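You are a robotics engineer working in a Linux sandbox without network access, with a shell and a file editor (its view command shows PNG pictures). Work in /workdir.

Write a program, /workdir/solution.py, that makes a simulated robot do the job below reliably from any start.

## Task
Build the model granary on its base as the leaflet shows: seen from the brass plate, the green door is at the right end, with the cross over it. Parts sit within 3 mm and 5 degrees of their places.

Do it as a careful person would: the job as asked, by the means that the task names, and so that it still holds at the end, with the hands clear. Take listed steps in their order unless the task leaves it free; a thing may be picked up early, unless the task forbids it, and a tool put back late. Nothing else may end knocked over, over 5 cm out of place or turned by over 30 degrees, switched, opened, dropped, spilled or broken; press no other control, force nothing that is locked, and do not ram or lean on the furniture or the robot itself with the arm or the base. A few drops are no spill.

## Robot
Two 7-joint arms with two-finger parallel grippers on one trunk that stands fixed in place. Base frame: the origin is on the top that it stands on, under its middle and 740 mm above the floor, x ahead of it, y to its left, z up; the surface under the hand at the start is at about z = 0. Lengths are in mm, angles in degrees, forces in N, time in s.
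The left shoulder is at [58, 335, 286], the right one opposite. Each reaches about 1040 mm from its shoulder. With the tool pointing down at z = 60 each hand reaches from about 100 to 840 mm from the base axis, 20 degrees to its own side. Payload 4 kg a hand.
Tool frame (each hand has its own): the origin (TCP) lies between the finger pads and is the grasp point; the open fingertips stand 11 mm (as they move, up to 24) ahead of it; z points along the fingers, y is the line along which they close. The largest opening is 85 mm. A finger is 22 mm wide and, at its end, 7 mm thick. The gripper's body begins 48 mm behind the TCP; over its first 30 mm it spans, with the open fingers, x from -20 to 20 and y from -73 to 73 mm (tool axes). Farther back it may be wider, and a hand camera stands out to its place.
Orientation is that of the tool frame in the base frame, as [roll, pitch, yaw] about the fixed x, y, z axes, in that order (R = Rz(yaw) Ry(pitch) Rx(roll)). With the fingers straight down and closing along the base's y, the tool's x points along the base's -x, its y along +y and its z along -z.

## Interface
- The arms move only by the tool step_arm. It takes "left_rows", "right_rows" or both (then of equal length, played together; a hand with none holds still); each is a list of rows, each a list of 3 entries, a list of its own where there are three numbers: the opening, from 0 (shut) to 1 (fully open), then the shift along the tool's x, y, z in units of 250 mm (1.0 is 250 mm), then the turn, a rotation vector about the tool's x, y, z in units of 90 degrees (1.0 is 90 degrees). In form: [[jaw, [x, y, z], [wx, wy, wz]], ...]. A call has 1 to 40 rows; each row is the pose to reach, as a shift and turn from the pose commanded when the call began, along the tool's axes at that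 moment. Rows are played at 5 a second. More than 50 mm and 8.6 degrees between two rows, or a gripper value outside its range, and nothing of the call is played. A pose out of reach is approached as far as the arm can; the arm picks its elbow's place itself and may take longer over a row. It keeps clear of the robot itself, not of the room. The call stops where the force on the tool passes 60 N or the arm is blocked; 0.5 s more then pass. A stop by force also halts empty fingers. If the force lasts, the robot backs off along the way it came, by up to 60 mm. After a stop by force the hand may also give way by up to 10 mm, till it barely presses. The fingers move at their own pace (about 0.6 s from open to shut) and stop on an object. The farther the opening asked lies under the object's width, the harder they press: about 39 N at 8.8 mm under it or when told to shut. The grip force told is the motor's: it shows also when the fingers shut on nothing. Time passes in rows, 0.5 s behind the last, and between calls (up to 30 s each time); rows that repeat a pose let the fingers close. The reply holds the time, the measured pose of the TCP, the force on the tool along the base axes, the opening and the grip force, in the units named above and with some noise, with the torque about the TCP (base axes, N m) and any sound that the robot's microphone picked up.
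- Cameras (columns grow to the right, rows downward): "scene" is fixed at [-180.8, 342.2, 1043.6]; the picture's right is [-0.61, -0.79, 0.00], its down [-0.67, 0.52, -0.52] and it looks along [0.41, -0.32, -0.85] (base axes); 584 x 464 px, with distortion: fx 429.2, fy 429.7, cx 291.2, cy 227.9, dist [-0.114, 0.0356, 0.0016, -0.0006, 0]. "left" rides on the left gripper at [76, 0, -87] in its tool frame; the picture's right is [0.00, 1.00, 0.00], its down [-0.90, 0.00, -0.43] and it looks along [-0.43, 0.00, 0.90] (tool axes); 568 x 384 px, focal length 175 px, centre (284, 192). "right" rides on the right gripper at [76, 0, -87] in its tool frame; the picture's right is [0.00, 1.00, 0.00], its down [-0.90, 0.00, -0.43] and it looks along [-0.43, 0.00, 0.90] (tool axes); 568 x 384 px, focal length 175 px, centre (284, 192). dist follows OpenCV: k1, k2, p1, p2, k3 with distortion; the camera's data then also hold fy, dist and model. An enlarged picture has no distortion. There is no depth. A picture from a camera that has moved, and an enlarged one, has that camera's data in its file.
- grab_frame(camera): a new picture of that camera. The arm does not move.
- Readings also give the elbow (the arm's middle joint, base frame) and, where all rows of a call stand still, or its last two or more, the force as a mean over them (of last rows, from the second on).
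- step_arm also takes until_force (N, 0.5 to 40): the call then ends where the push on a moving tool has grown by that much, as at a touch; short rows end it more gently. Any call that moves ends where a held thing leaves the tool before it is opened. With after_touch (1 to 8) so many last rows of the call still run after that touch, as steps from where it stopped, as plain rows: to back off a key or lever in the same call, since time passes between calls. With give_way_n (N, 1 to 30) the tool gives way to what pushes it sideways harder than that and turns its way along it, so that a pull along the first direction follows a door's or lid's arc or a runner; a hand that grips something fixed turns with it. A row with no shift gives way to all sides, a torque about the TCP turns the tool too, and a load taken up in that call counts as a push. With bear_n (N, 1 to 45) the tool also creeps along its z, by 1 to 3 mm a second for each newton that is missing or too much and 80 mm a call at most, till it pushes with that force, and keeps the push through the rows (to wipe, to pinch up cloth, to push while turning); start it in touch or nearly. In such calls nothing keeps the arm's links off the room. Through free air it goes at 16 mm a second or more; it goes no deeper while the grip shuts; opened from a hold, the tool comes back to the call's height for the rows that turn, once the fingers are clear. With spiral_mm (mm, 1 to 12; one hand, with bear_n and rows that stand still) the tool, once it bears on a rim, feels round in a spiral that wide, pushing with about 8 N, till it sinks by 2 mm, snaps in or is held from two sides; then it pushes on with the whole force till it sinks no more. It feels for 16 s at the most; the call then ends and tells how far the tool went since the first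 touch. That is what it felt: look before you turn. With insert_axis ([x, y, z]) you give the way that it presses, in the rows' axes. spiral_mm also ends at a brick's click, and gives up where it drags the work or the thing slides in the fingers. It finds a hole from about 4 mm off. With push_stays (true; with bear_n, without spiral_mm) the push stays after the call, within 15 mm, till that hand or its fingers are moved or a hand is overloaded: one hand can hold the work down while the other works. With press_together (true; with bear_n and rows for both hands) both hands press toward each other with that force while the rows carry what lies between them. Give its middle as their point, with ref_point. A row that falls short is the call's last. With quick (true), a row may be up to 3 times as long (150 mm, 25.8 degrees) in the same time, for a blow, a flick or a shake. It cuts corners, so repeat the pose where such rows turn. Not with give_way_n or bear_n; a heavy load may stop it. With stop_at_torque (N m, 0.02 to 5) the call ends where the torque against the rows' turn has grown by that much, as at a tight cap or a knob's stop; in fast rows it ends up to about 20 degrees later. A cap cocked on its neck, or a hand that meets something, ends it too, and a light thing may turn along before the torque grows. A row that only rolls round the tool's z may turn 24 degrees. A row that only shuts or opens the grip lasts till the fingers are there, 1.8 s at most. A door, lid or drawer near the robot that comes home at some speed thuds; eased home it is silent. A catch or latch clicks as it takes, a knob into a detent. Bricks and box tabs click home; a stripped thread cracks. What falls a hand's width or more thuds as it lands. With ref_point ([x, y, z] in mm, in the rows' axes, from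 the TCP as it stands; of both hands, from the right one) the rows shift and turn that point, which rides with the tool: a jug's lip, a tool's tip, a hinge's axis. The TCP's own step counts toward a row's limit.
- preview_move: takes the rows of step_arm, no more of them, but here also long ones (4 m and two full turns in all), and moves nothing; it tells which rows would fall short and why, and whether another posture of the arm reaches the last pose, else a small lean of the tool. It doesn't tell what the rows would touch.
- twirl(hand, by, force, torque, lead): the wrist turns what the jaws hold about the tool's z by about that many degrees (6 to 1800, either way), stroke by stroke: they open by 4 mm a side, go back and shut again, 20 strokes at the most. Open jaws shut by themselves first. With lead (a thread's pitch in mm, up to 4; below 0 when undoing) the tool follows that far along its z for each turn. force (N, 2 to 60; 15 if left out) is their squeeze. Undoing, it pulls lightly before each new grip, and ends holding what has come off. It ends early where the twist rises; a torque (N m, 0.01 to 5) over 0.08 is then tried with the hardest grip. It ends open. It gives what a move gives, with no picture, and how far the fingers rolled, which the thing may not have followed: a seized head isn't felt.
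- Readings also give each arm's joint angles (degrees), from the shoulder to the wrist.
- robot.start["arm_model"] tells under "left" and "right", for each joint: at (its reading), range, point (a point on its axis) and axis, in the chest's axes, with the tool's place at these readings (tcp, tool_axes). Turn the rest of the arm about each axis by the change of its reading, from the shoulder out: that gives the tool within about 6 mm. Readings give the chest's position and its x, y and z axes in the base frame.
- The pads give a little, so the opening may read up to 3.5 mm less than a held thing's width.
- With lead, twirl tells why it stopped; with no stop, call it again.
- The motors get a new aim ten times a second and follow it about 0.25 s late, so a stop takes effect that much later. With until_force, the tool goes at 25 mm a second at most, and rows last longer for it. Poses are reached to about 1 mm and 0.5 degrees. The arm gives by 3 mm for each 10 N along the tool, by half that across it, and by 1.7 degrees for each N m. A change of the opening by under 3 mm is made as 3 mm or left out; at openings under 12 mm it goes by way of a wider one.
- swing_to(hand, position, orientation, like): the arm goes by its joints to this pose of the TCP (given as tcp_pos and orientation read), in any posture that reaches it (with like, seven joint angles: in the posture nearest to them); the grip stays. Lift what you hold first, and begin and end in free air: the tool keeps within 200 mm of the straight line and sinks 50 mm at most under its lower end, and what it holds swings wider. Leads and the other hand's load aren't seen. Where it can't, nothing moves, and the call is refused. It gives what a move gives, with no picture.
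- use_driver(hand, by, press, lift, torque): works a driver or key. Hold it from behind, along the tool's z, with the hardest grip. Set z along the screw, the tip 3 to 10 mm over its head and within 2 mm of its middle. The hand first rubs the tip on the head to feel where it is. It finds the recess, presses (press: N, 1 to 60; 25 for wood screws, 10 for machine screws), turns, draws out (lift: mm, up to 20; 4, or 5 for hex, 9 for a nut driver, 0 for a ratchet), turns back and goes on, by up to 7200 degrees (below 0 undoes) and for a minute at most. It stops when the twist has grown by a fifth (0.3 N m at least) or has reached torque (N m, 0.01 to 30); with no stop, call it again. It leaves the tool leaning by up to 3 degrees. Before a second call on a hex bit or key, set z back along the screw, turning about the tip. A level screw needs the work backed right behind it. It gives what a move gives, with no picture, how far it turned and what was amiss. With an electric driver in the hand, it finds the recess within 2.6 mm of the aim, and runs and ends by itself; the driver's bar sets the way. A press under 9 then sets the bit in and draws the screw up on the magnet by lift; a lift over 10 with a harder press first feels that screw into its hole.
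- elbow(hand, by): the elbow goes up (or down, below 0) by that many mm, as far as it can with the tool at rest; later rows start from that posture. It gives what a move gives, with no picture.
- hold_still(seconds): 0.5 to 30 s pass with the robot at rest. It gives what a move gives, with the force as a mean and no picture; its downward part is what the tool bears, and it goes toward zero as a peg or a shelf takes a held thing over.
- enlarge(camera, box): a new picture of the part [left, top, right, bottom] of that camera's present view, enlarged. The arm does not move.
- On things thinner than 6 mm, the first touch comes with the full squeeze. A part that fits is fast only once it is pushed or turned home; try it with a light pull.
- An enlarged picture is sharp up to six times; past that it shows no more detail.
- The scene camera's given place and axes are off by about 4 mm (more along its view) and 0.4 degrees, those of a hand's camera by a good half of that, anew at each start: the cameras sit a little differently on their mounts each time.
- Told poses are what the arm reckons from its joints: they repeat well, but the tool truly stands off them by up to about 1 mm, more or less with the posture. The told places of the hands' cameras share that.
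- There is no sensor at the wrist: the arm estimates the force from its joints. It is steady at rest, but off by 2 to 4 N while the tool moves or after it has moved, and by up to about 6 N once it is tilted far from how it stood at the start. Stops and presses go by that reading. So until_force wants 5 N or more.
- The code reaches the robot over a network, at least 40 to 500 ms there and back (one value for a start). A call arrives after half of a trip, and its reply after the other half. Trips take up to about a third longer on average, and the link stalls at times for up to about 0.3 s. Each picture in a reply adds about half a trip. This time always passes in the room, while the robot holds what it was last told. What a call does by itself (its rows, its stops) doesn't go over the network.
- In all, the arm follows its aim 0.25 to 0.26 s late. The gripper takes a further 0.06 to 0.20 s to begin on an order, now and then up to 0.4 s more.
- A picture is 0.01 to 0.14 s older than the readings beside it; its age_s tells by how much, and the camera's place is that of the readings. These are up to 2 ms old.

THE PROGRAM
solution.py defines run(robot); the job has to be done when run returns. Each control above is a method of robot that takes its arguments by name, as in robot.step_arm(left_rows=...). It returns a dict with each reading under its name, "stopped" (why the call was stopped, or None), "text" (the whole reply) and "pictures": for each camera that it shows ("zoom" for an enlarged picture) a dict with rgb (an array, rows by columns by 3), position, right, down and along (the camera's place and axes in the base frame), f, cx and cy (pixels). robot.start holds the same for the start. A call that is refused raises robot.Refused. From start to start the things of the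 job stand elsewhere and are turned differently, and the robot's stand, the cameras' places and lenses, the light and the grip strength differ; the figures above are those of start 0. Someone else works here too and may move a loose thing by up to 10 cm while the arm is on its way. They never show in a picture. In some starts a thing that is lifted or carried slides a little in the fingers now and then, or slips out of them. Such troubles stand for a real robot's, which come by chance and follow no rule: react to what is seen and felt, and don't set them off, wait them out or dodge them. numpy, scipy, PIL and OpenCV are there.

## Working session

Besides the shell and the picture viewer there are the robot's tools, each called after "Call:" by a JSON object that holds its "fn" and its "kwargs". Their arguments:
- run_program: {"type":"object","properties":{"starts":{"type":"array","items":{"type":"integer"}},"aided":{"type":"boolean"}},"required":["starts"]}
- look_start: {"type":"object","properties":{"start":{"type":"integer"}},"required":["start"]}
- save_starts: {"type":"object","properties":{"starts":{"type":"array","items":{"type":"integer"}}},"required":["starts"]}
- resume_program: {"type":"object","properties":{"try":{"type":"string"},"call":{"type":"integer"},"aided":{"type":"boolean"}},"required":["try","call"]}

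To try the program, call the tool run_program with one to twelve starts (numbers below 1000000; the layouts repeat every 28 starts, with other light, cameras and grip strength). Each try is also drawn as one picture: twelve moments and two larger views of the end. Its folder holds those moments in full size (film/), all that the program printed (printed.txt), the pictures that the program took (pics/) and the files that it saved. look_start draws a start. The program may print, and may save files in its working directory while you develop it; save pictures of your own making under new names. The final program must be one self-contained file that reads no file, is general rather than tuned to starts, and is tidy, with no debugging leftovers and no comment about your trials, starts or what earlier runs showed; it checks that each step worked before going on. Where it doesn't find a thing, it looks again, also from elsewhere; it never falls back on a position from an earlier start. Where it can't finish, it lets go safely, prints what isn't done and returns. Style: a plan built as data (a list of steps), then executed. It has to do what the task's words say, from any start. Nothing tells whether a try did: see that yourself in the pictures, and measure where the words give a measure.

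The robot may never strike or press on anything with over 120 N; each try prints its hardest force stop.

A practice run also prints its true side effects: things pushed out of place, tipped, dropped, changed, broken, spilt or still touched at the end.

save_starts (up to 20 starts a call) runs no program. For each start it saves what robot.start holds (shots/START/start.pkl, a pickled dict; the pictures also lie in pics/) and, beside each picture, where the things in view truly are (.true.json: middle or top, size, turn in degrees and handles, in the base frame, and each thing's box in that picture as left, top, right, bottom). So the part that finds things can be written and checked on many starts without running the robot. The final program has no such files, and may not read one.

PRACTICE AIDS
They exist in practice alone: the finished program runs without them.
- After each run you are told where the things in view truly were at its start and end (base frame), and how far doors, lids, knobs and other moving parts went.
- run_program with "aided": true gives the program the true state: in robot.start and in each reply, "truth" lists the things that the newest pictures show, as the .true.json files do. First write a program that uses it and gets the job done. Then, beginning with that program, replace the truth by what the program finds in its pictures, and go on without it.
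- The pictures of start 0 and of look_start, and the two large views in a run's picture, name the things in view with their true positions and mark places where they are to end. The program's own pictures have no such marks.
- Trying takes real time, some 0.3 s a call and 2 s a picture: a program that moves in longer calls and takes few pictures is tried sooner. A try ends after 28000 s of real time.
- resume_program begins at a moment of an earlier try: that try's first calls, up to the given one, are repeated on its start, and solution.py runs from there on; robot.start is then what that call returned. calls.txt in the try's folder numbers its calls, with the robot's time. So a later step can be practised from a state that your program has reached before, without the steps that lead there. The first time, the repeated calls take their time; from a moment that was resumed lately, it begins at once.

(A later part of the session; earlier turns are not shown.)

```bash
cd /workdir && tar czf bak/049.tgz src && cat src/a_geom.py src/b_grip.py src/c_parts.py
```

```text
"""Build the model granary on its base, as its leaflet shows.

The hand cameras survey the table, and every thing is found by matching its known shape.  Each part
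is then measured, picked up, measured again in the hand beside its seat, lowered by feel and checked.
Lengths are in mm and angles in degrees; a pose is a 4 x 4 matrix in the robot's base frame.
"""
import contextlib
import functools
import itertools
from collections import Counter, namedtuple

import cv2
import numpy as np
from scipy import ndimage
from scipy.spatial import ConvexHull, cKDTree
from scipy.spatial.distance import cdist
from scipy.spatial.transform import Rotation

UP = np.array([0.0, 0.0, 1.0])
DOWN = np.diag([-1.0, 1.0, -1.0, 1.0])


class Trouble(Exception):
    """A step did not work.  The weight tells how far this counts toward giving up."""

    weight = 1


class Gone(Trouble):
    """A search of the whole table did not find a thing."""

    weight = 4


class Lost(Trouble):
    """A thing is not where it was last seen."""

    def __init__(self, thing, how="is not where it was"):
        super().__init__(f"the {thing.kind.name} {how}")
        self.thing = thing


# ---------------------------------------------------------------- poses

def shift(x=0.0, y=0.0, z=0.0):
    pose = np.eye(4)
    pose[:3, 3] = x, y, z
    return pose


def turn(x=0.0, y=0.0, z=0.0):
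    """The pose turned by a rotation vector."""
    pose = np.eye(4)
    pose[:3, :3] = Rotation.from_rotvec([x, y, z], degrees=True).as_matrix()
    return pose


def inverse(pose):
    back = np.eye(4)
    back[:3, :3] = pose[:3, :3].T
    back[:3, 3] = -pose[:3, 3] @ pose[:3, :3]
    return back


def carry(pose, points):
    return np.asarray(points, float) @ pose[:3, :3].T + pose[:3, 3]


def nudge(pose, move):
    """The pose shifted by move[:3] and turned about its own origin by move[3:], in base axes."""
    moved = turn(*move[3:]) @ pose
    moved[:3, 3] = pose[:3, 3] + move[:3]
    return moved


def offset(start, end):
    """The move that nudges one pose into another."""
    spin = Rotation.from_matrix(end[:3, :3] @ start[:3, :3].T).as_rotvec(degrees=True)
    return np.concatenate([end[:3, 3] - start[:3, 3], spin])


def apart(start, end):
    """Distance and angle between two poses."""
    move = offset(start, end)
    return np.linalg.norm(move[:3]), np.linalg.norm(move[3:])


def plumb(pose):
    """Whether a pose's z axis is vertical."""
    return abs(pose[2, 2]) > 0.9995


def unit(vectors):
    return vectors / (np.linalg.norm(vectors, axis=-1, keepdims=True) + 1e-12)


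def bearing(vector):
    return np.degrees(np.arctan2(vector[1], vector[0]))


def wrap(angle):
    return (angle + 180.0) % 360.0 - 180.0


# ---------------------------------------------------------------- shapes

def box(x, y, z):
    """Corners of a box; each extent is a pair of bounds or a centred width."""
    spans = [span if np.ndim(span) else (-span / 2, span / 2) for span in (x, y, z)]
    return np.array(list(itertools.product(*spans)), float)


def oblong(width, depth, z, x=0.0, y=0.0):
    return np.array([[x + a * width / 2, y + b * depth / 2, z] for a, b in ((-1, -1), (1, -1), (1, 1), (-1, 1))])


def circle(diameter, z, x=0.0, y=0.0, sides=24):
    angles = np.arange(sides) * 2 * np.pi / sides
    return np.column_stack([x + diameter / 2 * np.cos(angles), y + diameter / 2 * np.sin(angles), np.full(sides, z)])


def loft(*outlines):
    return np.vstack(outlines)


def slab(x, profile):
    """A (y, z) profile drawn out along x."""
    return np.array([[end, y, z] for end in x for y, z in profile], float)


def mirrored(points, axis):
    return points * np.where(np.arange(3) == axis, -1, 1)


class Solid:
    """A convex piece, as its face planes and the edges between them."""

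    def __init__(self, corners):
        hull = ConvexHull(corners)
        self.corners = hull.points[hull.vertices]
        self.planes = np.unique(hull.equations.round(5) + 0.0, axis=0)
        self.triangles = hull.points[hull.simplices]
        self.edges = []
        for face, others in enumerate(hull.neighbors):
            for k, other in enumerate(others):
                normals = hull.equations[[face, other], :3]
                if other > face and normals[0] @ normals[1] < 0.99999:
                    self.edges.append([*hull.points[np.delete(hull.simplices[face], k)], *normals])
        self.edges = np.array(self.edges)


class Shape:
    """Convex pieces, and marks: outlines of holes and panels, each with the normal of its face."""

    def __init__(self, pieces, marks=()):
        self.solids = [Solid(piece) for piece in pieces]
        self.corners = np.vstack([solid.corners for solid in self.solids])
        self.centre = (self.corners.min(0) + self.corners.max(0)) / 2
        self.radius = np.linalg.norm(self.corners - self.centre, axis=1).max()
        edges = [edge for solid in self.solids for edge in solid.edges]
        edges += [[a, b, normal, normal] for outline, normal in marks for a, b in zip(outline, np.roll(outline, 1, 0))]
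        self.edges = np.array(edges, float)
        planes = np.vstack([solid.planes for solid in self.solids])
        self.normals, self.levels = planes[:, :3], planes[:, 3:]
        self.runs = [slice(*run) for run in itertools.pairwise(np.cumsum([0] + [len(solid.planes) for solid in self.solids]))]
        self._skins = {}

    def distance(self, points):
        """At most the distance to the surface; below zero inside."""
        heights = self.normals @ points.T + self.levels
        return np.min([heights[run].max(0) for run in self.runs], axis=0)

    def blocks(self, eye, points):
        """Which of the points this shape hides from the eye."""
        slope = self.normals @ (points - eye).T
        reach = -(self.normals @ eye[:, None] + self.levels + 0.15) / np.where(np.abs(slope) < 1e-9, 1e-9, slope)
        enter, leave = np.where(slope <= -1e-9, np.maximum(reach, 0.0), 0.0), np.where(slope > -1e-9, np.minimum(reach, 1.0), 1.0)
        return np.any([enter[run].max(0) < leave[run].min(0) for run in self.runs], axis=0)

    def skin(self, spacing):
        """Points spread over the surface."""
        if spacing not in self._skins:
            points = []
            for a, b, c in np.vstack([solid.triangles for solid in self.solids]):
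                steps = int(np.ceil(max(np.linalg.norm(side) for side in (b - a, c - a, c - b)) * 2 / spacing))
                i, j = np.triu_indices(steps + 1)
                points.append(a + np.outer(i, b - a) / steps + np.outer(steps - j, c - a) / steps)
            points = np.vstack([self.corners] + points)
            first = np.unique(np.round(points / spacing), axis=0, return_index=True)[1]
            self._skins[spacing] = points[np.union1d(first, np.arange(len(self.corners)))]
        return self._skins[spacing]


Body = namedtuple("Body", "shape pose")


def lowest(body):
    return carry(body.pose, body.shape.corners)[:, 2].min()


def strut(start, end, diameter):
    """A round bar between two points."""
    across = unit(np.cross(end - start, [0.1, 0.2, 1.0]))
    ring = circle(diameter, 0.0, sides=8)[:, :2] @ [across, np.cross(unit(end - start), across)]
    return loft(start + ring, end + ring)


def spheres(bodies):
    """The middles and radii of spheres round the bodies."""
    middles = [pose[:3, :3] @ shape.centre + pose[:3, 3] for shape, pose in bodies]
    return np.reshape(middles, (-1, 3)), np.array([shape.radius for shape, _ in bodies])


def hidden(eye, points, bodies):
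    """Which of the points the bodies hide from the eye."""
    covered = np.zeros(len(points), bool)
    middles, radii = spheres(bodies)
    along = (middles - eye) @ unit(points - eye).T
    nearest = np.clip(along, 0.0, np.linalg.norm(points - eye, axis=1))
    near = nearest * (2 * along - nearest) > (((middles - eye) ** 2).sum(1) - radii ** 2)[:, None]
    for k in np.flatnonzero(near.any(1)):
        doubtful, back = near[k] & ~covered, inverse(bodies[k].pose)
        covered[doubtful] = bodies[k].shape.blocks(carry(back, eye), carry(back, points[doubtful]))
    return covered


def clearance(points, bodies, enough):
    """How near the points come to the bodies, if that is less than enough."""
    middles, radii = spheres(bodies)
    near = cdist(middles, points) < radii[:, None] + max(enough, 0.0)
    gaps = [bodies[k].shape.distance(carry(inverse(bodies[k].pose), points[near[k]])).min() for k in np.flatnonzero(near.any(1))]
    return min([enough] + gaps)


# ---------------------------------------------------------------- the gripper

OPENING = 85.0
WRIST = 309.5
PADS = shift(z=14.0)
_grippers = {}


def fingertip(width):
    """How far the fingertips stand ahead of the TCP at an opening."""
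    return 24.2 - 57.15 + np.sqrt(57.15 ** 2 - (width / 2 - 5.3) ** 2)


def gripper(width):
    """The hand's shape at an opening, as (fingers, everything behind them)."""
    width = round(2 * width) / 2
    if width not in _grippers:
        y, z = width / 2, fingertip(width)
        finger = [box(22, (y, y + 7.5), (z - 37.5, z)), box(16, (y + 7.5, y + 14.5), (z - 40, z - 7))]
        linkage = slab((-19.5, 19.5), [(y + 1, z - 39), (y + 17, z - 38), (y + 34, z - 47), (73, -70), (70, -96), (8, -80)])
        hand = [linkage, mirrored(linkage, 1), box(40, 84, (-95, -47)),
                loft(circle(80, -85, sides=10), circle(80, -230, sides=10)),
                loft(circle(80, -230, sides=10), circle(110, -300, sides=10), circle(100, -360, sides=10)),
                box((-57, -30), 34, (-123, -81)), box((35, 80), 96, (-176, -135))]
        _grippers[width] = Shape(finger + [mirrored(piece, 1) for piece in finger]), Shape(hand)
    return _grippers[width]


CAMERA_CASE = Shape([box((38, 98), 28, (-125, -80))])


# ---------------------------------------------------------------- the kit

# Fingers that close along one of a thing's axes, their tips so deep past a point of it and so far to the side.
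Grip = namedtuple("Grip", "point axis width depths cost asides", defaults=[0.0, (0, -4, 4, -7.5, 7.5)])
Grasp = namedtuple("Grasp", "tool width cost")
CLOSING = {"x": turn(z=-90), "y": turn(z=0), "z": turn(x=90), "x+y": turn(z=-45), "x-y": turn(z=45), "tiles": turn(x=59.3)}
GAP = 13.0


class Kind:
    """A sort of thing: its shape and paint, how many turns about z look alike, where fingers can take it,
    how else it may rest, at what angles it may lean, what it carries at the start, and any flips that leave it as it was."""

    def __init__(self, name, shape, paint, turns, grips=(), rests=(), leans=(), cargo=(), flips=()):
        self.name, self.shape, self.paint, self.turns, self.grips, self.cargo = name, shape, paint, turns, grips, cargo
        self.small = shape.radius < 50.0
        self.regrasp = 8.0 if turns > 2 else 20.0 if self.small else 1000.0
        self.symmetries = np.array([turn(z=360.0 * k / turns) @ flip for flip in (np.eye(4), *flips) for k in range(turns)])
        attitudes = (np.eye(4), *rests, *(turn(y=angle) for angle in leans))
        self.attitudes = [shift(z=-carry(attitude, shape.corners)[:, 2].min()) @ attitude for attitude in attitudes]
        self.rests = self.attitudes[:1 + len(rests)]

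    def levelled(self, pose):
        """A pose tipped about its middle into the nearest way of resting."""
        middle = carry(pose, self.shape.centre)
        up = max((pose[:3, :3] @ (rest @ symmetry)[2, :3] for rest in self.rests for symmetry in self.symmetries), key=UP.dot)
        tip = unit(np.cross(up, UP)) * np.degrees(np.arccos(min(up[2], 1.0)))
        return shift(*middle) @ turn(*tip) @ shift(*-middle) @ pose

    def fallen(self, pose):
        """The nearest pose of rest on the table."""
        return shift(z=-lowest(Body(self.shape, self.levelled(pose)))) @ self.levelled(pose)

    def settled(self, pose):
        """The pose at rest on the table, or else on some level top, if a pose is very nearly that."""
        for choice, slack in ((self.fallen(pose), 4.0), (self.levelled(pose), 1.5)):
            if apart(choice, pose)[1] < 11.5 and np.abs(carry(choice - pose, self.shape.corners)).max() < slack:
                return choice
        return pose

    def loaded_skin(self, spacing):
        return np.vstack([self.shape.skin(spacing)] + [carry(place, part.shape.skin(spacing)) for part, place in self.cargo])

    def grasps(self):
        """Tool poses in the thing's frame: each grip, from either side, tilted about the line of closing."""
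        skin, found = self.loaded_skin(1.5 if self.small else 3.0), []
        for grip in self.grips:
            sides = (0, 180) if self.turns == 1 or grip.axis in ("z", "tiles") else (0,)
            for side, tilt, depth, aside in itertools.product(sides, range(-170, 181, 10), grip.depths, grip.asides):
                tips = shift(*grip.point) @ CLOSING[grip.axis] @ DOWN @ turn(z=side) @ turn(y=tilt) @ shift(aside, 0.0, depth)
                x, y, z = carry(inverse(tips), skin).T
                width = 2 * np.abs(y[(np.abs(x) < 12.5) & (z < 1.5) & (z > -39.0) & (np.abs(y) < grip.width / 2 + GAP)]).max()
                if width < grip.width + 2.0:
                    tool = tips @ shift(z=-fingertip(width))
                    hand = [Body(gripper(width)[1], tool)] + [Body(shape, tool) for shape in (*gripper(width + GAP), CAMERA_CASE)]
                    if clearance(skin, hand, 1.5) >= 1.5:
                        found.append(Grasp(tool, width, grip.cost + (aside / 6) ** 2 + 0.7 * grip.depths.index(depth)))
        return found


def gable_shape(panels):
    slope = 28.0 / 47.0
    inner = [(-34.5, 0), (34.5, 0), (34.5, 94 - 34.5 * slope), (0, 94), (-34.5, 94 - 34.5 * slope)]
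    rib = box((-8, -2.7), (41.75, 47), (0, 66.5))
    pieces = [slab((-2.7, 8), [(-47, 0), (47, 0), (47, 66), (0, 94), (-47, 66)]), slab((-8, -2.7), inner),
              rib, mirrored(rib, 1), box(9.4, 40, (-10, 0))]
    marks = [(np.array([[8.3, y, z] for y, z in ((left, low), (right, low), (right, high), (left, high))]), np.eye(3)[0])
             for left, right, low, high in panels]
    return Shape(pieces, marks)


def finial_shape(*top):
    return Shape([loft(oblong(5, 9, 0), box(8, 12, (1.5, 10.1))), box(16.1, 16.1, (10.1, 18.2)), *top])


SOCKETS = [(x, y) for x in (-78.0, 0.0, 78.0) for y in (-29.1, 29.1)]
ENDS = (103.8, -103.8)
RIM = 7.55
ROOF_SLOPE = slab((-121.4, 121.4), [(0, 40.25), (60.2, 4.65), (58.1, 0), (0, 34.6)])
BALL = loft(*(circle(8.2 * np.cos(a), 50.2 + 4.1 * np.sin(a), sides=12) for a in np.radians(range(-75, 76, 30))))

BASE = Kind("base", Shape([box(270, 140, (0, 22)), box(70, (-70.5, -70), (4, 19))],
                          [(oblong(15, 15, 22, x, y), UP) for x, y in SOCKETS]), "grey", 1)
PILLAR = Kind("pillar", Shape([box(13.5, 13.5, (0, 10.6)), loft(oblong(23.1, 23.1, 10.6), oblong(17.3, 17.3, 56)),
                               loft(circle(5.9, 56, sides=12), circle(5.9, 74, sides=12), circle(2.9, 77, sides=12))]),
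              "grey", 4, [Grip((0, 0, 44), "x", 20.0, (14, 7)), Grip((0, 0, 24), "x", 22.0, (7,), 4.0, (0,))],
              [turn(y=93.65)], (72, 50, 115))
CAPSTONE = Kind("capstone", Shape([loft(circle(41.5, 0), circle(41.9, RIM), circle(7.3, 10.5))],
                                  [(circle(7.3, 10.55, sides=12), UP), (circle(7.3, -0.05, sides=12), -UP)]),
                "grey", 24, [Grip((0, 0, 4.4), "x", 41.5, (3.2, 2.2, 1.2), 0.0, (0, -4, 4, -7, 7, -9, 9))], [turn(y=180)])
FLOOR = Kind("floor", Shape([box(232, 100, (0, 12)), box(47, 25, (12, 36.5))],
                            [(circle(8.2, 12, x, y, 12), UP) for x, y in SOCKETS] + [(oblong(10.4, 41, 12, x), UP) for x in ENDS]),
             "grey", 2, [Grip((0, 0, 24), "y", 25.0, (9, 5)), Grip((0, 0, 24), "x", 47.0, (9, 5), 0.4), Grip((0, 40, 6), "z", 12.0, (8,), 9.0, (0,))])
GABLE_GRIPS = [Grip((0, 0, 72), "x", 16.0, (14,)), Grip((0, 0, -6), "y", 40.0, (4, 2, -0.5), 2.0, (0, -4, 4, -7, 7, -9, 9)),
               *(Grip((0, y, z), "x", 16.0, (12,), cost, (0,)) for y in (-22, 22) for z, cost in ((62, 0.6), (30, 2.0)))]
DOOR_GABLE = Kind("door gable", gable_shape([(-18, 18, 3.5, 59)]), "grey", 1, GABLE_GRIPS, [turn(y=90), turn(y=-90)])
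PLAIN_GABLE = Kind("plain gable", gable_shape([]), "grey", 1, GABLE_GRIPS, [turn(y=90), turn(y=-90)])
# The short edges at a wall's ends, repeated to count as much as the long ones.
WALL_ENDS = [(np.array([[x, -2.5, z], [x, 2.5, z]]), UP if z else -UP) for x in (-99.8, 99.8) for z in (0, 66)] * 7
WALL = Kind("wall", Shape([box(199.6, 5.92, (0, 66))], WALL_ENDS), "red", 2,
            [*(Grip((x, 0, 55.5), "y", 6.1, (14, 6), abs(x) / 7, (0,)) for x in (0, 15, -15, 35, -35, 70, -70, 88, -88)),
             *(Grip((x, 0, 33), "z", 66.0, (2, 1), 1.0, (0, -4, 4)) for x in (0, 45, 85))], [turn(x=90)], flips=[shift(z=66) @ turn(x=180)])
ROOF = Kind("roof", Shape([ROOF_SLOPE, mirrored(ROOF_SLOPE, 1), box(186.5, 13.8, (35, 51.2))]
                          + [box((x - 10.4, x + 10.4), 20.85, (35, 57.25)) for x in ENDS],
                          [(oblong(8.95, 12.9, 57.25, x), UP) for x in ENDS]), "red", 2,
            [Grip((0, 0, 45), "y", 13.8, (5, 3)), *(Grip((x, 49.0, 8.35), "tiles", 5.1, (12, 6), 9.0 + abs(x) / 20, (0,)) for x in (0, 60, -60))], [turn(x=133.4)])
CROSS = Kind("cross", finial_shape(box(7.9, 7.9, (18.2, 60)), box(7.9, 34, (40.1, 47))), "grey", 2,
             [Grip((0, 0, 44), "x", 7.9, (14, 4)), Grip((0, 0, 43.5), "y", 34.0, (9, 3), 0.4), Grip((0, 0, 14), "y", 16.1, (5, 2), 2.0)],
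             [turn(y=95)], (72, 50))
PINNACLE = Kind("pinnacle", finial_shape(loft(box(14.1, 14.1, (18.2, 27.2)), oblong(4.8, 4.8, 47)), BALL), "grey", 2,
                [*(Grip((0, 0, 18), axis, 16.1, (5, 2)) for axis in "xy"), *(Grip((0, 0, 15), axis, 22.8, (5,), 4.0, (0, -4, 4)) for axis in ("x+y", "x-y"))],
                [turn(y=97), turn(y=97) @ turn(z=90)], (72, 50))
GABLE_RACK = Kind("gable rack", Shape([box(210, 70, (0, 16.6))], [(oblong(9, 13, 16.6, x), UP) for x in (-82, 82)]), "wood", 2,
                  [Grip((x, 0, 10), "y", 70.0, (6, 2)) for x in (92, 75)], cargo=[(PLAIN_GABLE, turn(z=yaw) @ shift(28, 0, 16.6)) for yaw in (0, 180)])
WALL_RACK = Kind("wall rack", Shape([box(221.3, 70.6, (0, 16.4))]), "wood", 2,
                 [Grip((x, 20, 60.7), "y", 6.1, (14, 6), (x / 30) ** 2, (0,)) for x in (-70, -35, 0, 35, 70)], cargo=[(WALL, shift(0, y, 5.1)) for y in (-20, 20)])
TRAY = Kind("tray", Shape([box(149.5, 93, (0, 16.4))]), "wood", 2)
LEAFLET = Kind("leaflet", Shape([slab((-211, 211), [(-96, 0), (95, 0), (95, 4), (60, 262), (55, 264.5), (-96, 3)])]), "grey", 2, rests=[turn(z=180)])
MAST = Shape([loft(circle(96, 0, sides=12), circle(96, 100, sides=12)), box((-110, 84), 70, (98, 125)),
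              loft(circle(46, 125, sides=8), circle(46, 700, -60, sides=8))])


Panel = namedtuple("Panel", "name inner outer normal area hue")


def lattice(xs, ys, zs):
    return np.array(list(itertools.product(xs, ys, zs)), float)


BRASS_PLATE = Panel("brass plate", lattice(range(-28, 29, 8), [-70.6], (9, 11.5, 14)), lattice((-70, -60, -50, 50, 60, 70), [-70.6], (9, 11.5, 14)),
                    np.array([0.0, -1.0, 0.0]), 1050.0, np.array([1.0, 0.0, -1.0]))
GREEN_DOOR = Panel("green door", lattice([8.4], (-10, -4, 4, 10), range(12, 53, 8)), lattice([8.4], (-38, -30, 30, 38), range(12, 53, 8)),
                   np.array([1.0, 0.0, 0.0]), 2000.0, np.array([-1.0, 1.0, 0.0]))


class Thing:
    """One thing, where it was last seen.  A built part has a place on the base; an unwanted one is to be set aside."""

    def __init__(self, kind, pose):
        self.kind, self.pose = kind, pose
        self.place = self.carrier = None
        self.lost = self.unwanted = self.shifted = False
        self.refusals = self.doubts = 0

    @property
    def shape(self):
        return self.kind.shape

    @property
    def body(self):
        return Body(self.shape, self.pose)
```

```bash
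cd /workdir && cat src/d_fit.py src/e_table.py src/f_arm.py
```

```text
# ---------------------------------------------------------------- pictures and fitting shapes to them

class View:
    """A picture with its camera's pose (x right, y down, z ahead) and whatever of the robot is in the way."""

    def __init__(self, picture, mount=np.eye(4), screens=()):
        self.rgb, self.focus = picture["rgb"], picture["f"]
        self.centre = np.array([picture["cx"], picture["cy"]]) - 0.5
        self.size = np.array(self.rgb.shape[1::-1])
        self.lens = np.array([[self.focus, 0.0, self.centre[0]], [0.0, self.focus, self.centre[1]], [0.0, 0.0, 1.0]])
        if "dist" in picture:
            self.rgb = cv2.undistort(self.rgb, self.lens, np.array(picture["dist"]))
        self.told = shift(*picture["position"])
        self.told[:3, :3] = Rotation.from_matrix(np.column_stack([picture[key] for key in ("right", "down", "along")])).as_matrix()
        self.remount(mount)
        self.screens = list(screens)
        self.tint = self.paints = None

    def remount(self, mount):
        self.pose = self.told @ mount
        self.eye = self.pose[:3, 3]

    def project(self, points):
        local = (points - self.eye) @ self.pose[:3, :3]
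        return self.centre + self.focus * local[..., :2] / np.maximum(local[..., 2:], 1e-3)

    def shows(self, pixels, margin=0):
        return ((pixels >= margin) & (pixels <= self.size - 1 - margin)).all(-1)

    def ahead(self, ends):
        """Those parts of some edges that lie well ahead of the camera."""
        depth = (ends - self.eye) @ self.pose[:3, 2] - 20.0
        ends, depth = ends[depth.max(1) > 0], depth[depth.max(1) > 0]
        behind = np.minimum(depth, 0.0) / np.minimum(depth - depth[:, ::-1], -1e-9)
        return ends + behind[..., None] * (ends[:, ::-1] - ends)

    def silhouette(self, bodies):
        """The pixels that the bodies cover."""
        mask = np.zeros(self.size[::-1], np.uint8)
        for shape, pose in bodies:
            middle = (carry(pose, shape.centre) - self.eye) @ self.pose[:3, :3]
            slack = shape.radius * np.hypot(self.focus, self.size.max() + np.abs(self.centre).max())
            if np.any(np.abs(self.focus * middle[:2] + (self.centre - self.size / 2) * middle[2]) > self.size / 2 * middle[2] + slack):
                continue
            for solid in shape.solids:
                pixels = self.project(self.ahead(carry(pose, solid.edges[:, :2]))).reshape(-1, 2)
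                if len(pixels):
                    cv2.fillConvexPoly(mask, cv2.convexHull(np.round(pixels * 4).astype(np.int32)), 1, shift=2)
        return mask > 0

    def blind(self):
        """The pixels on or near whatever is in the way, other than the camera's own gripper."""
        return cv2.dilate(self.silhouette(self.screens[2:]).view(np.uint8), np.ones((9, 9), np.uint8)) > 0

    def clear(self, pixels):
        columns, rows = np.moveaxis(np.clip(np.round(pixels), 0, self.size - 1).astype(int), -1, 0)
        return ~self.blind[rows, columns]

    def smooth(self):
        return cv2.GaussianBlur(self.rgb.astype(np.uint16) * 256, (0, 0), 0.7)

    def colours(self, pixels):
        flat = pixels.reshape(len(pixels), -1, 2).astype(np.float32)
        found = cv2.remap(self.smooth, flat, None, cv2.INTER_LINEAR, borderMode=cv2.BORDER_REPLICATE)
        return found.reshape(pixels.shape[:-1] + (3,)) / np.float32(256.0)


Trace = namedtuple("Trace", "points pixels normals levers contrast scale")
Fit = namedtuple("Fit", "pose support count")


def edge_points(body, view, others, pitch):
    """Points on those edges of a body that the view shows, and the stretch of edge that each stands for."""
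    shape, pose = body
    ends, normals = carry(pose, shape.edges[:, :2]), shape.edges[:, 2:] @ pose[:3, :3].T
    facing = np.einsum("ekj,ej->ek", normals, unit(view.eye - ends.mean(1)))
    sharp = np.einsum("ej,ej->e", normals[:, 0], normals[:, 1])
    sharp = (sharp < 0.8) | (sharp > 0.99999)
    ends = view.ahead(ends[(facing.max(1) > 0.08) & sharp | (facing.max(1) > 0) & (facing.min(1) <= 0) & ~sharp])
    lengths = np.linalg.norm(np.diff(view.project(ends), axis=1)[:, 0], axis=1)
    counts = np.where(lengths > 1.0, np.clip(np.round(lengths / pitch), 1, 300), 0).astype(int)
    edge = np.repeat(np.arange(len(ends)), counts)
    stretch = (ends[edge, 1] - ends[edge, 0]) / counts[edge, None]
    points = ends[edge, 0] + stretch * (np.arange(len(edge)) - (np.cumsum(counts) - counts)[edge] + 0.5)[:, None]
    keep = view.shows(view.project(points), 3)
    keep[keep] = ~hidden(view.eye, points[keep], [body, *others, *view.screens])
    return points[keep], stretch[keep]


def trace(body, view, others, reach, pitch):
    """The contrast across a body's edges, out to reach pixels, and how a move of the body shifts each edge."""
    points, stretch = edge_points(body, view, others, pitch)
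    clear = view.clear(view.project(points))
    if not clear.any():
        return None
    points, stretch = points[clear], stretch[clear]
    pixels = view.project(points)
    along = view.project(points + stretch / 2) - view.project(points - stretch / 2)
    normals = unit(along) @ np.array([[0.0, 1.0], [-1.0, 0.0]])
    across = np.arange(-reach - 1, reach + 2)[:, None, None] * normals[:, None, None]
    strips = pixels[:, None, None] + across + np.linspace(-0.4, 0.4, 5)[:, None] * along[:, None, None]
    profile = view.colours(strips).mean(2)
    contrast = np.linalg.norm(profile[:, 2:] - profile[:, :-2], axis=2) / (0.02 * profile[:, 1:-1].mean(2) + 2.0)
    contrast *= view.clear(strips[:, 1:-1, 2])
    pull = np.stack([((view.project(points + 0.01 * axis) - pixels) * normals).sum(1) / 0.01 for axis in np.eye(3)], 1)
    levers = np.hstack([pull, np.radians(np.cross(points - body.pose[:3, 3], pull))])
    return Trace(points, pixels, normals, levers, contrast, np.linalg.norm(pull, axis=1))


def traces(body, views, others, reach, pitch=7.0):
    found = [one for one in (trace(body, view, others, reach, pitch) for view in views) if one]
    return Trace(*map(np.concatenate, zip(*found))) if found else None


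def edginess(contrast):
    """From 0 for grain to 1 for a plain edge."""
    return contrast ** 2 / (contrast ** 2 + 9.0)


def nearest_edges(found):
    """For each point, the offset in pixels of the edge that suits it best, and how plain that edge is."""
    contrast = found.contrast
    reach = contrast.shape[1] // 2
    before, middle, after = contrast[:, :-2], contrast[:, 1:-1], contrast[:, 2:]
    offsets = np.arange(1 - reach, reach)
    merit = np.where((middle >= before) & (middle > after), edginess(middle), 0.0)
    rows, best = np.arange(len(merit)), (merit * np.exp(-(offsets / reach) ** 2 * 1.5)).argmax(1)
    before, middle, after = before[rows, best], middle[rows, best], after[rows, best]
    fraction = np.clip((after - before) / np.maximum(2 * (2 * middle - before - after), 1e-6), -0.5, 0.5)
    return offsets[best] + fraction, merit[rows, best]


def search(body, views, others, axes):
    """The best pose within the moves spanned by the columns of axes, by random trials on a blurred edge score."""
    dice = np.random.default_rng(0)
    pose = body.pose
    for share in (1.0, 0.35):
        probe = traces(Body(body.shape, pose), views, others, 1, 14.0)
        if probe is None:
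            break
        reach = int(np.clip(np.percentile(np.abs(probe.levers @ axes).sum(1), 80) * share, 4, 90))
        found = traces(Body(body.shape, pose), views, others, reach, max(7.0, len(probe.points) / 25.0))
        merit = edginess(found.contrast)
        merit = merit * (found.contrast >= ndimage.maximum_filter1d(found.contrast, 3, axis=1))
        merit = ndimage.maximum_filter1d(merit, 1 + 2 * (reach // 20), axis=1)
        merit = np.pad(ndimage.gaussian_filter1d(merit, 0.6 + reach / 25, axis=1), ((0, 0), (1, 1)))
        levers = (found.levers @ axes).astype(np.float32)
        rows = np.arange(len(merit)) * merit.shape[1]
        trials = dice.uniform(-share, share, (4000, axes.shape[1]))
        trials[0] = 0.0
        for spread in (0.12, 0.05, 0.02, 0.0):
            places = np.clip(trials.astype(np.float32) @ levers.T + (reach + 1.5), 0, 2 * reach + 2).astype(int)
            scores = merit.ravel()[places + rows].mean(1) * (1.0 - 0.05 * (trials ** 2).mean(1))
            best = trials[np.argsort(-scores)[:20]]
            trials = np.vstack([best, best.repeat(40, 0) + dice.normal(0, spread * share, (800, axes.shape[1]))])
        pose = nudge(pose, axes @ best[0])
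    return pose


def solve(levers, offsets, merit, strayed, tolerance):
    """The step that takes up most of the offsets, heeding neither stray ones nor moves that they leave open."""
    step = np.zeros(len(strayed))
    for _ in range(6):
        weighted = levers.T * merit / (1.0 + ((offsets - levers @ step) / tolerance) ** 2) ** 2 / 4.0
        step = np.linalg.solve(weighted @ levers + np.eye(len(step)), weighted @ offsets - strayed)
    return step


def settle(body, views, others, axes, prior):
    """The pose that lays the body's edges on the nearest ones in the views, staying loosely near the prior."""
    pose, support, count = body.pose, 0.0, 0
    for reach in (6, 4, 3):
        found = traces(Body(body.shape, pose), views, others, reach)
        if found is None:
            return Fit(pose, 0.0, 0)
        offsets, merit = nearest_edges(found)
        levers = found.levers @ axes
        strayed = np.linalg.lstsq(axes, offset(prior, pose), rcond=None)[0]
        step = solve(levers, offsets, merit, strayed, reach / 4)
        pose = nudge(pose, axes @ step)
        support, count = np.mean(merit * np.exp(-((offsets - levers @ step) / 1.5) ** 2)), len(merit)
    return Fit(pose, support, count)


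def freedom(slack, frame=np.eye(4), pivot=np.zeros(3)):
    """Moves of the given sizes along a frame's axes, and about them at a pivot off the origin, as columns; a size of zero leaves one out."""
    moves = np.kron(np.eye(2), frame[:3, :3]) * slack
    moves[:3] += np.radians(np.cross(pivot, moves[3:].T).T)
    return moves[:, np.array(slack) > 0]


def fit(body, views, others, wide, fine):
    """Search for a body within the wide moves, then settle it with the fine ones."""
    pose = body.pose if wide is None else search(body, views, others, wide)
    return settle(Body(body.shape, pose), views, others, fine, body.pose)


def calibrate(views, bodies):
    """How one camera sits on its mount, from its views of bodies that stand on the table."""
    poses, mount = [body.pose for body in bodies], np.zeros(6)
    sliding = freedom((4.0, 4.0, 0.0, 0.0, 0.0, 2.0))
    slack = np.array([3.0, 3.0, 5.0, 0.3, 0.3, 0.3])
    for reach in (18, 14, 12, 10, 8, 6, 5, 4, 3, 3):
        for view in views:
            view.remount(nudge(np.eye(4), mount))
        placed = [Body(body.shape, pose) for body, pose in zip(bodies, poses)]
        levers, offsets, merits = [np.zeros((0, 6 + 3 * len(bodies)))], [[]], [[]]
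        for view, (k, body) in itertools.product(views, enumerate(placed)):
            found = trace(body, view, placed[:k] + placed[k + 1:], reach, 14.0)
            if found:
                pull, rows = found.levers[:, :3], np.zeros((len(found.points), levers[0].shape[1]))
                rows[:, :6] = -np.hstack([pull, np.radians(np.cross(found.points - view.eye, pull))]) @ freedom(slack, view.pose)
                rows[:, 6 + 3 * k:9 + 3 * k] = found.levers @ sliding
                for collected, values in zip((levers, offsets, merits), (rows, *nearest_edges(found))):
                    collected.append(values)
        strayed = np.concatenate([mount / slack, np.zeros(3 * len(bodies))])
        step = solve(*map(np.concatenate, (levers, offsets, merits)), strayed, reach / 4)
        mount = mount + step[:6] * slack
        poses = [nudge(pose, sliding @ move) for pose, move in zip(poses, step[6:].reshape(-1, 3))]
    return nudge(np.eye(4), mount)


# ---------------------------------------------------------------- the table top

class Grid:
    """Square cells over a part of the table, as the pixels of a map: x along its rows, y down its columns."""

    def __init__(self, low, high, cell):
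        self.low, self.cell = np.array(low, float), cell
        self.size = tuple(int(count) for count in np.ceil((np.array(high) - low) / cell))
        self.points = np.stack(np.meshgrid(*map(np.arange, self.size)), -1) * cell + self.low

    def rectify(self, view, image, level):
        """The view's image laid on the plane at that height; zero where it shows nothing."""
        plane = np.array([[self.cell, 0, self.low[0]], [0, self.cell, self.low[1]], [0, 0, level], [0, 0, 1]])
        mapping = view.lens @ inverse(view.pose)[:3] @ plane
        flat = cv2.warpPerspective(image, mapping, self.size, flags=cv2.INTER_LINEAR | cv2.WARP_INVERSE_MAP)
        if (oblong(*self.size, 1.0, *np.divide(self.size, 2)) @ mapping[2]).min() < 0.0:
            flat[np.less.outer(mapping[2, 1] * np.arange(self.size[1]), -mapping[2, 0] * np.arange(self.size[0]) - mapping[2, 2])] = 0
        return flat


def tints(view):
    """How much greener than red, and than blue, each pixel is."""
    logs = np.log(cv2.GaussianBlur(view.rgb.astype(np.float32), (0, 0), 0.8) + 6.0)
    return logs[..., 1] - logs[..., 0], logs[..., 1] - logs[..., 2]


def table_tint(views):
    """The tints of the green table top in one camera's views."""
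    red, blue = np.concatenate([np.reshape(tints(view), (2, -1))[:, ::7].copy() for view in views], axis=1)
    counts, bounds = np.histogram(red, 40, (0.1, 0.5))
    green = np.abs(red - bounds[ndimage.gaussian_filter1d(counts, 2.0, mode="constant").argmax()]) < 0.05
    return np.median(red[green]), np.median(blue[green])


def table_outline(views):
    """The corners of the rectangle round all the table top that the views show."""
    grid = Grid((-1000, -1600), (1800, 1600), 8.0)
    green = np.zeros(grid.size[::-1], bool)
    for view in views:
        mask = ndimage.binary_opening(tints(view)[0] > table_tint([view])[0] - 0.09, iterations=2)
        green |= grid.rectify(view, mask.astype(np.float32), 0.0) > 0.5
    labels, count = ndimage.label(ndimage.binary_closing(ndimage.binary_opening(green, iterations=2), iterations=5))
    if not count:
        raise Trouble("the table is not in view")
    points = grid.points[labels == 1 + np.bincount(labels.ravel())[1:].argmax()]
    return cv2.boxPoints(cv2.minAreaRect(points.astype(np.float32))).astype(float)


# ---------------------------------------------------------------- one arm

UPPER_ARM, FOREARM, FULL_REACH = 421.0, 314.5, 728.0


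def between(start, end, step, angle=7.0):
    """Poses along the straight way from one pose to another, at most a step and an angle apart; the last is included."""
    move = offset(start, end)
    count = int(max(1, np.ceil(np.linalg.norm(move[:3]) / step), np.ceil(np.linalg.norm(move[3:]) / angle)))
    return [nudge(start, move * k / count) for k in range(1, count + 1)]


class Arm:
    """Moves one hand, and takes its pictures."""

    def __init__(self, robot, name):
        self.robot, self.name = robot, name
        model = robot.start["arm_model"][name]
        self.shoulder = np.array([*model["point"][0][:2], model["point"][1][2]]) + robot.start["chest position"]
        self.side = np.sign(self.shoulder[1])
        self.column = Shape([loft(*(circle(98, z, *self.shoulder[:2], 12) for z in (0, 335)))])
        self.mount = np.eye(4)
        self.tint = self.load = self.held = self.grasp = None
        self.shunned, self.waits = [], False
        self.read(robot.start)
        self.aim, self.jaw = self.pose, min(self.width, OPENING)
        self.lens = inverse(self.pose) @ View(robot.start["pictures"][name]).told

    def read(self, reply):
        self.pose = shift(*reply[self.name + "_tcp_pos"])
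        self.pose[:3, :3] = Rotation.from_euler("xyz", reply[self.name + "_orientation"], degrees=True).as_matrix()
        self.width = reply[self.name + "_gripper_width"]
        self.squeeze = reply[self.name + "_finger_force"]
        self.force = np.array(reply[self.name + "_ft_force"])
        self.joints = np.array(reply[self.name + "_joint angles"])
        self.elbow = np.array(reply[self.name + "_elbow"])

    def rows(self, poses):
        rows, spin = [], np.zeros(3)
        for pose in poses:
            move = offset(np.eye(4), inverse(self.aim) @ pose)
            spin = min((move[3:] + 360.0 * k * unit(move[3:]) for k in (0, -1, 1)), key=lambda s: np.linalg.norm(s - spin))
            rows.append([self.jaw / OPENING, (move[:3] / 250).tolist(), (spin / 90).tolist()])
        return {self.name + "_rows": rows}

    def can_follow(self, poses):
        """Whether the robot's own preview finds the poses in reach and clear of itself."""
        try:
            reply = self.robot.preview_move(**self.rows(poses))
        except self.robot.Refused:
            return False
        return not any("short" in key for key in reply)

    def follow(self, poses, **options):
        """Play the poses as rows; returns why the arm stopped early, if it did."""
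        poses = [pose for leg in itertools.pairwise([self.aim, *poses]) for pose in between(*leg, 49.0, 8.4)]
        while poses:
            count = next((k for k, pose in enumerate(poses[:40]) if apart(self.aim, pose)[1] > 120.0), 40)
            part, poses = poses[:count], poses[count:]
            reply = self.robot.step_arm(**self.rows(part), **options)
            self.read(reply)
            distance, angle = apart(self.pose, part[-1])
            stopped = reply["stopped"] or ("fell short" if distance > 4.0 + 0.02 * apart(self.aim, self.pose)[0] or angle > 2.0 else None)
            self.aim = self.pose if stopped or distance > 4.0 or options.get("bear_n") else part[-1]
            self.watch_load(stopped)
            if stopped:
                return stopped
        return None

    def watch_load(self, stopped):
        """Keep up with where the held part is, and notice if it has gone."""
        if self.load:
            part = self.load
            part.pose = self.pose @ self.held
            if self.width < self.grasp.width - 4.5 or "left the tool" in (stopped or ""):
                self.load = None
                raise Lost(part, "slipped out of the fingers")

    def move(self, goal, step=40.0, **options):
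        return self.follow(between(self.aim, goal, step), **options)

    def home_in(self, goal, step=8.0):
        """Move to a pose, and take up what the readings then show to be left."""
        for _ in range(5):
            self.move(goal, step)
            error = offset(self.pose, goal)
            if np.abs(error[:2] @ self.level_axes()).max() < 0.55 and np.abs(error[3:]).max() < 0.45:
                return
            self.aim = self.pose

    def level_axes(self):
        """The line of closing and the one across it, on the table's plane."""
        return turn(z=bearing(self.pose[:, 1]))[:2, :2]

    def set_jaw(self, width):
        self.jaw = float(np.clip(width, 0.0, OPENING))
        self.follow([self.aim])

    def untwist(self):
        """Bring the elbow back over the line from shoulder to wrist; the tool ends where it began."""
        like = self.joints.copy()
        like[0], like[2] = -self.side * bearing(carry(self.aim, -WRIST * UP) - self.shoulder), 0.0
        angles = Rotation.from_matrix(self.aim[:3, :3]).as_euler("xyz", degrees=True)
        try:
            reply = self.robot.swing_to(hand=self.name, position=self.aim[:3, 3].tolist(), orientation=angles.tolist(), like=like.tolist())
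        except self.robot.Refused:
            return
        self.read(reply)
        self.aim = self.pose if reply["stopped"] else self.aim
        self.watch_load(reply["stopped"])

    def polar(self, pose):
        """A pose about the shoulder: radius, azimuth, height, the tool's lean (two) and its spin from mid range."""
        reach = pose[:2, 3] - self.shoulder[:2]
        local = turn(z=-bearing(reach)) @ pose
        axis = np.cross(-UP, local[:3, 2])
        lean = unit(axis) * np.degrees(np.arctan2(np.linalg.norm(axis), -local[2, 2]))
        spin = bearing((turn(*-lean) @ local)[:3, 0])
        return np.array([np.linalg.norm(reach), bearing(reach), pose[2, 3], lean[0], lean[1], spin])

    def cartesian(self, polar):
        radius, azimuth, height, lean_x, lean_y, spin = polar
        foot = shift(*self.shoulder[:2]) @ turn(z=azimuth) @ shift(radius, 0.0, height)
        return foot @ turn(lean_x, lean_y) @ turn(z=spin + 180.0) @ DOWN

    def wound(self, pose, spin):
        """A pose in polar form, its spin counted the way round that comes nearest to a spin of the wrist."""
        polar = self.polar(pose)
        polar[5] = spin + wrap(polar[5] - spin)
        return polar

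    def polar_now(self):
        return self.wound(self.aim, -self.side * (self.joints[6] + self.joints[4] * np.cos(np.radians(self.joints[5]))))

    def arc(self, start, end, rate=1.0):
        """Poses from one polar pose to another, so many to a row's length; the last is included."""
        change, lean = end - start, np.radians(max(17.0, *(np.linalg.norm(polar[3:5]) for polar in (start, end))))
        length = np.linalg.norm([change[0], np.radians(change[1]) * max(start[0], end[0]), change[2]])
        angle = np.linalg.norm(change[3:5]) + abs(change[5] + change[1]) + lean * abs(change[1])
        count = int(np.ceil(rate * max(length / 42.0, angle / 7.5)))
        return [self.cartesian(start + change * k / count) for k in range(1, count + 1)]

    def raised(self, polar, height):
        """The polar pose at another height, drawn in as far as the arm's reach asks."""
        polar = np.array([polar[0], polar[1], height, *polar[3:]])
        while polar[0] > 400.0 and np.linalg.norm(carry(self.cartesian(polar), -WRIST * UP) - self.shoulder) > FULL_REACH - 3.0:
            polar[0] -= 5.0
        return polar

    def swivelled(self, poses, swivel):
        """For tool poses and swivels of the elbow: the wrist's three angles, its distance from the shoulder, and the elbow's place."""
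        poses, swivel = np.asarray(poses)[:, None], np.radians(swivel)[:, None]
        tool = poses[..., :3, 2]
        reach = poses[..., :3, 3] - WRIST * tool - self.shoulder
        span = np.linalg.norm(reach, axis=-1, keepdims=True)
        ahead = reach / span
        side = unit(np.cross(UP, ahead))
        out = np.minimum((span ** 2 + UPPER_ARM ** 2 - FOREARM ** 2) / (2 * span), UPPER_ARM - 0.1)
        elbow = out * ahead + np.sqrt(UPPER_ARM ** 2 - out ** 2) * (np.cos(swivel) * np.cross(ahead, side) + np.sin(swivel) * side)
        fore = unit(reach - elbow)
        hinge, wrist = unit(np.cross(elbow, fore)), unit(np.cross(fore, tool))
        roll, bend = np.arccos(np.clip([(hinge * wrist).sum(-1), (fore * tool).sum(-1)], -1, 1))
        spin = np.arctan2((wrist * poses[..., :3, 0]).sum(-1), -(wrist * poses[..., :3, 1]).sum(-1))
        return *np.degrees([roll, bend, spin]), span[..., 0], self.shoulder + elbow

    def postures(self, poses):
        """For tool poses: how awkward the best posture is (0 is easy, infinite is none), its elbow's place and its wrist's spin."""
        swivel = np.arange(-60.0, 61.0, 10.0)
        roll, bend, spin, span, elbow = self.swivelled(poses, swivel)
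        cost = (swivel / 68.75) ** 2 + (roll / 120.0) ** 2
        for excess in ((20.0 - bend) / 15.0, (bend - 100.0) / 12.0, (abs(spin) - 135.0) / 25.0, (span - 700.0) / 28.0, (275.0 - span) / 23.0):
            cost += np.maximum(excess, 0.0) ** 2
        cost[(roll > 160.0) | (bend > 113.0) | (abs(spin) > 168.0) | (span < 252.0) | (span > FULL_REACH)] = np.inf
        best = np.arange(len(cost)), cost.argmin(1)
        return cost[best], elbow[best], spin[best]

    def at_ease(self, pose):
        """Whether the wrist is well bent and far from the end of its turn, so that the elbow has no cause to swing out."""
        _, bend, spin, _, _ = self.swivelled([pose], [0.0])
        return bend.item() > 30.0 and abs(spin.item()) < 120.0

    def strain(self, poses, hovers):
        """How awkward it is to work at tool poses, coming from others."""
        strain = np.maximum(self.postures(poses)[0], self.postures(hovers)[0])
        strain += (np.maximum(-self.side * poses[:, 1, 3] - 40.0, 0.0) / 110.0) ** 2
        for shunned in self.shunned:
            near = np.linalg.norm(poses[:, :2, 3] - shunned[:2, 3], axis=1) < 70.0
            strain += near * np.where(np.einsum("kij,ij->k", poses[:, :3, :3], shunned[:3, :3]) > 2.9, 30.0, 6.0)
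        return strain

    def links(self, pose, elbow):
        """The arm from the table to the wrist."""
        pieces = [self.column.corners, strut(self.shoulder, elbow, 120), strut(elbow, carry(pose, -WRIST * UP), 110)]
        return Body(Shape(pieces), np.eye(4))

    def hand(self, pose, width):
        """The gripper at a pose, with what it holds."""
        bodies = [Body(shape, pose) for shape in gripper(width)]
        return bodies + ([Body(self.load.shape, pose @ self.held)] if self.load else [])

    def bodies(self):
        """The whole arm as it stands."""
        return [self.links(self.pose, self.elbow)] + [Body(shape, self.pose) for shape in (*gripper(self.width), CAMERA_CASE)]

    def view_from(self, pose):
        """A blank view with the tool at a pose, to tell what it would show."""
        axes = dict(zip(("right", "down", "along", "position"), (pose @ self.lens)[:3].T))
        blank = dict(axes, rgb=np.zeros((384, 568, 3), np.uint8), f=175.3, cx=284.0, cy=192.0)
        return View(blank, self.mount, self.hand(pose, self.width))

    def enlarge(self, box_):
        reply = self.robot.enlarge(camera=self.name, box=[float(side) for side in box_])
        view = View(reply["pictures"]["zoom"], self.mount)
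        self.pose = view.told @ inverse(self.lens)
        view.screens = self.hand(self.pose, self.width)
        view.tint = self.tint
        return view

    def photograph(self, points, margin=0.0):
        """A picture enlarged as far as it can be with the points, and a margin of pixels, in it."""
        whole = self.view_from(self.pose)
        pixels = np.clip(whole.project(points), 0, whole.size)
        half = whole.size / 2 * np.clip(((np.ptp(pixels, axis=0) + 2 * margin) / whole.size).max(), 1 / 6, 1.0)
        middle = np.clip((pixels.min(0) + pixels.max(0)) / 2, half, whole.size - half)
        return self.enlarge([*(middle - half), *(middle + half)])
```

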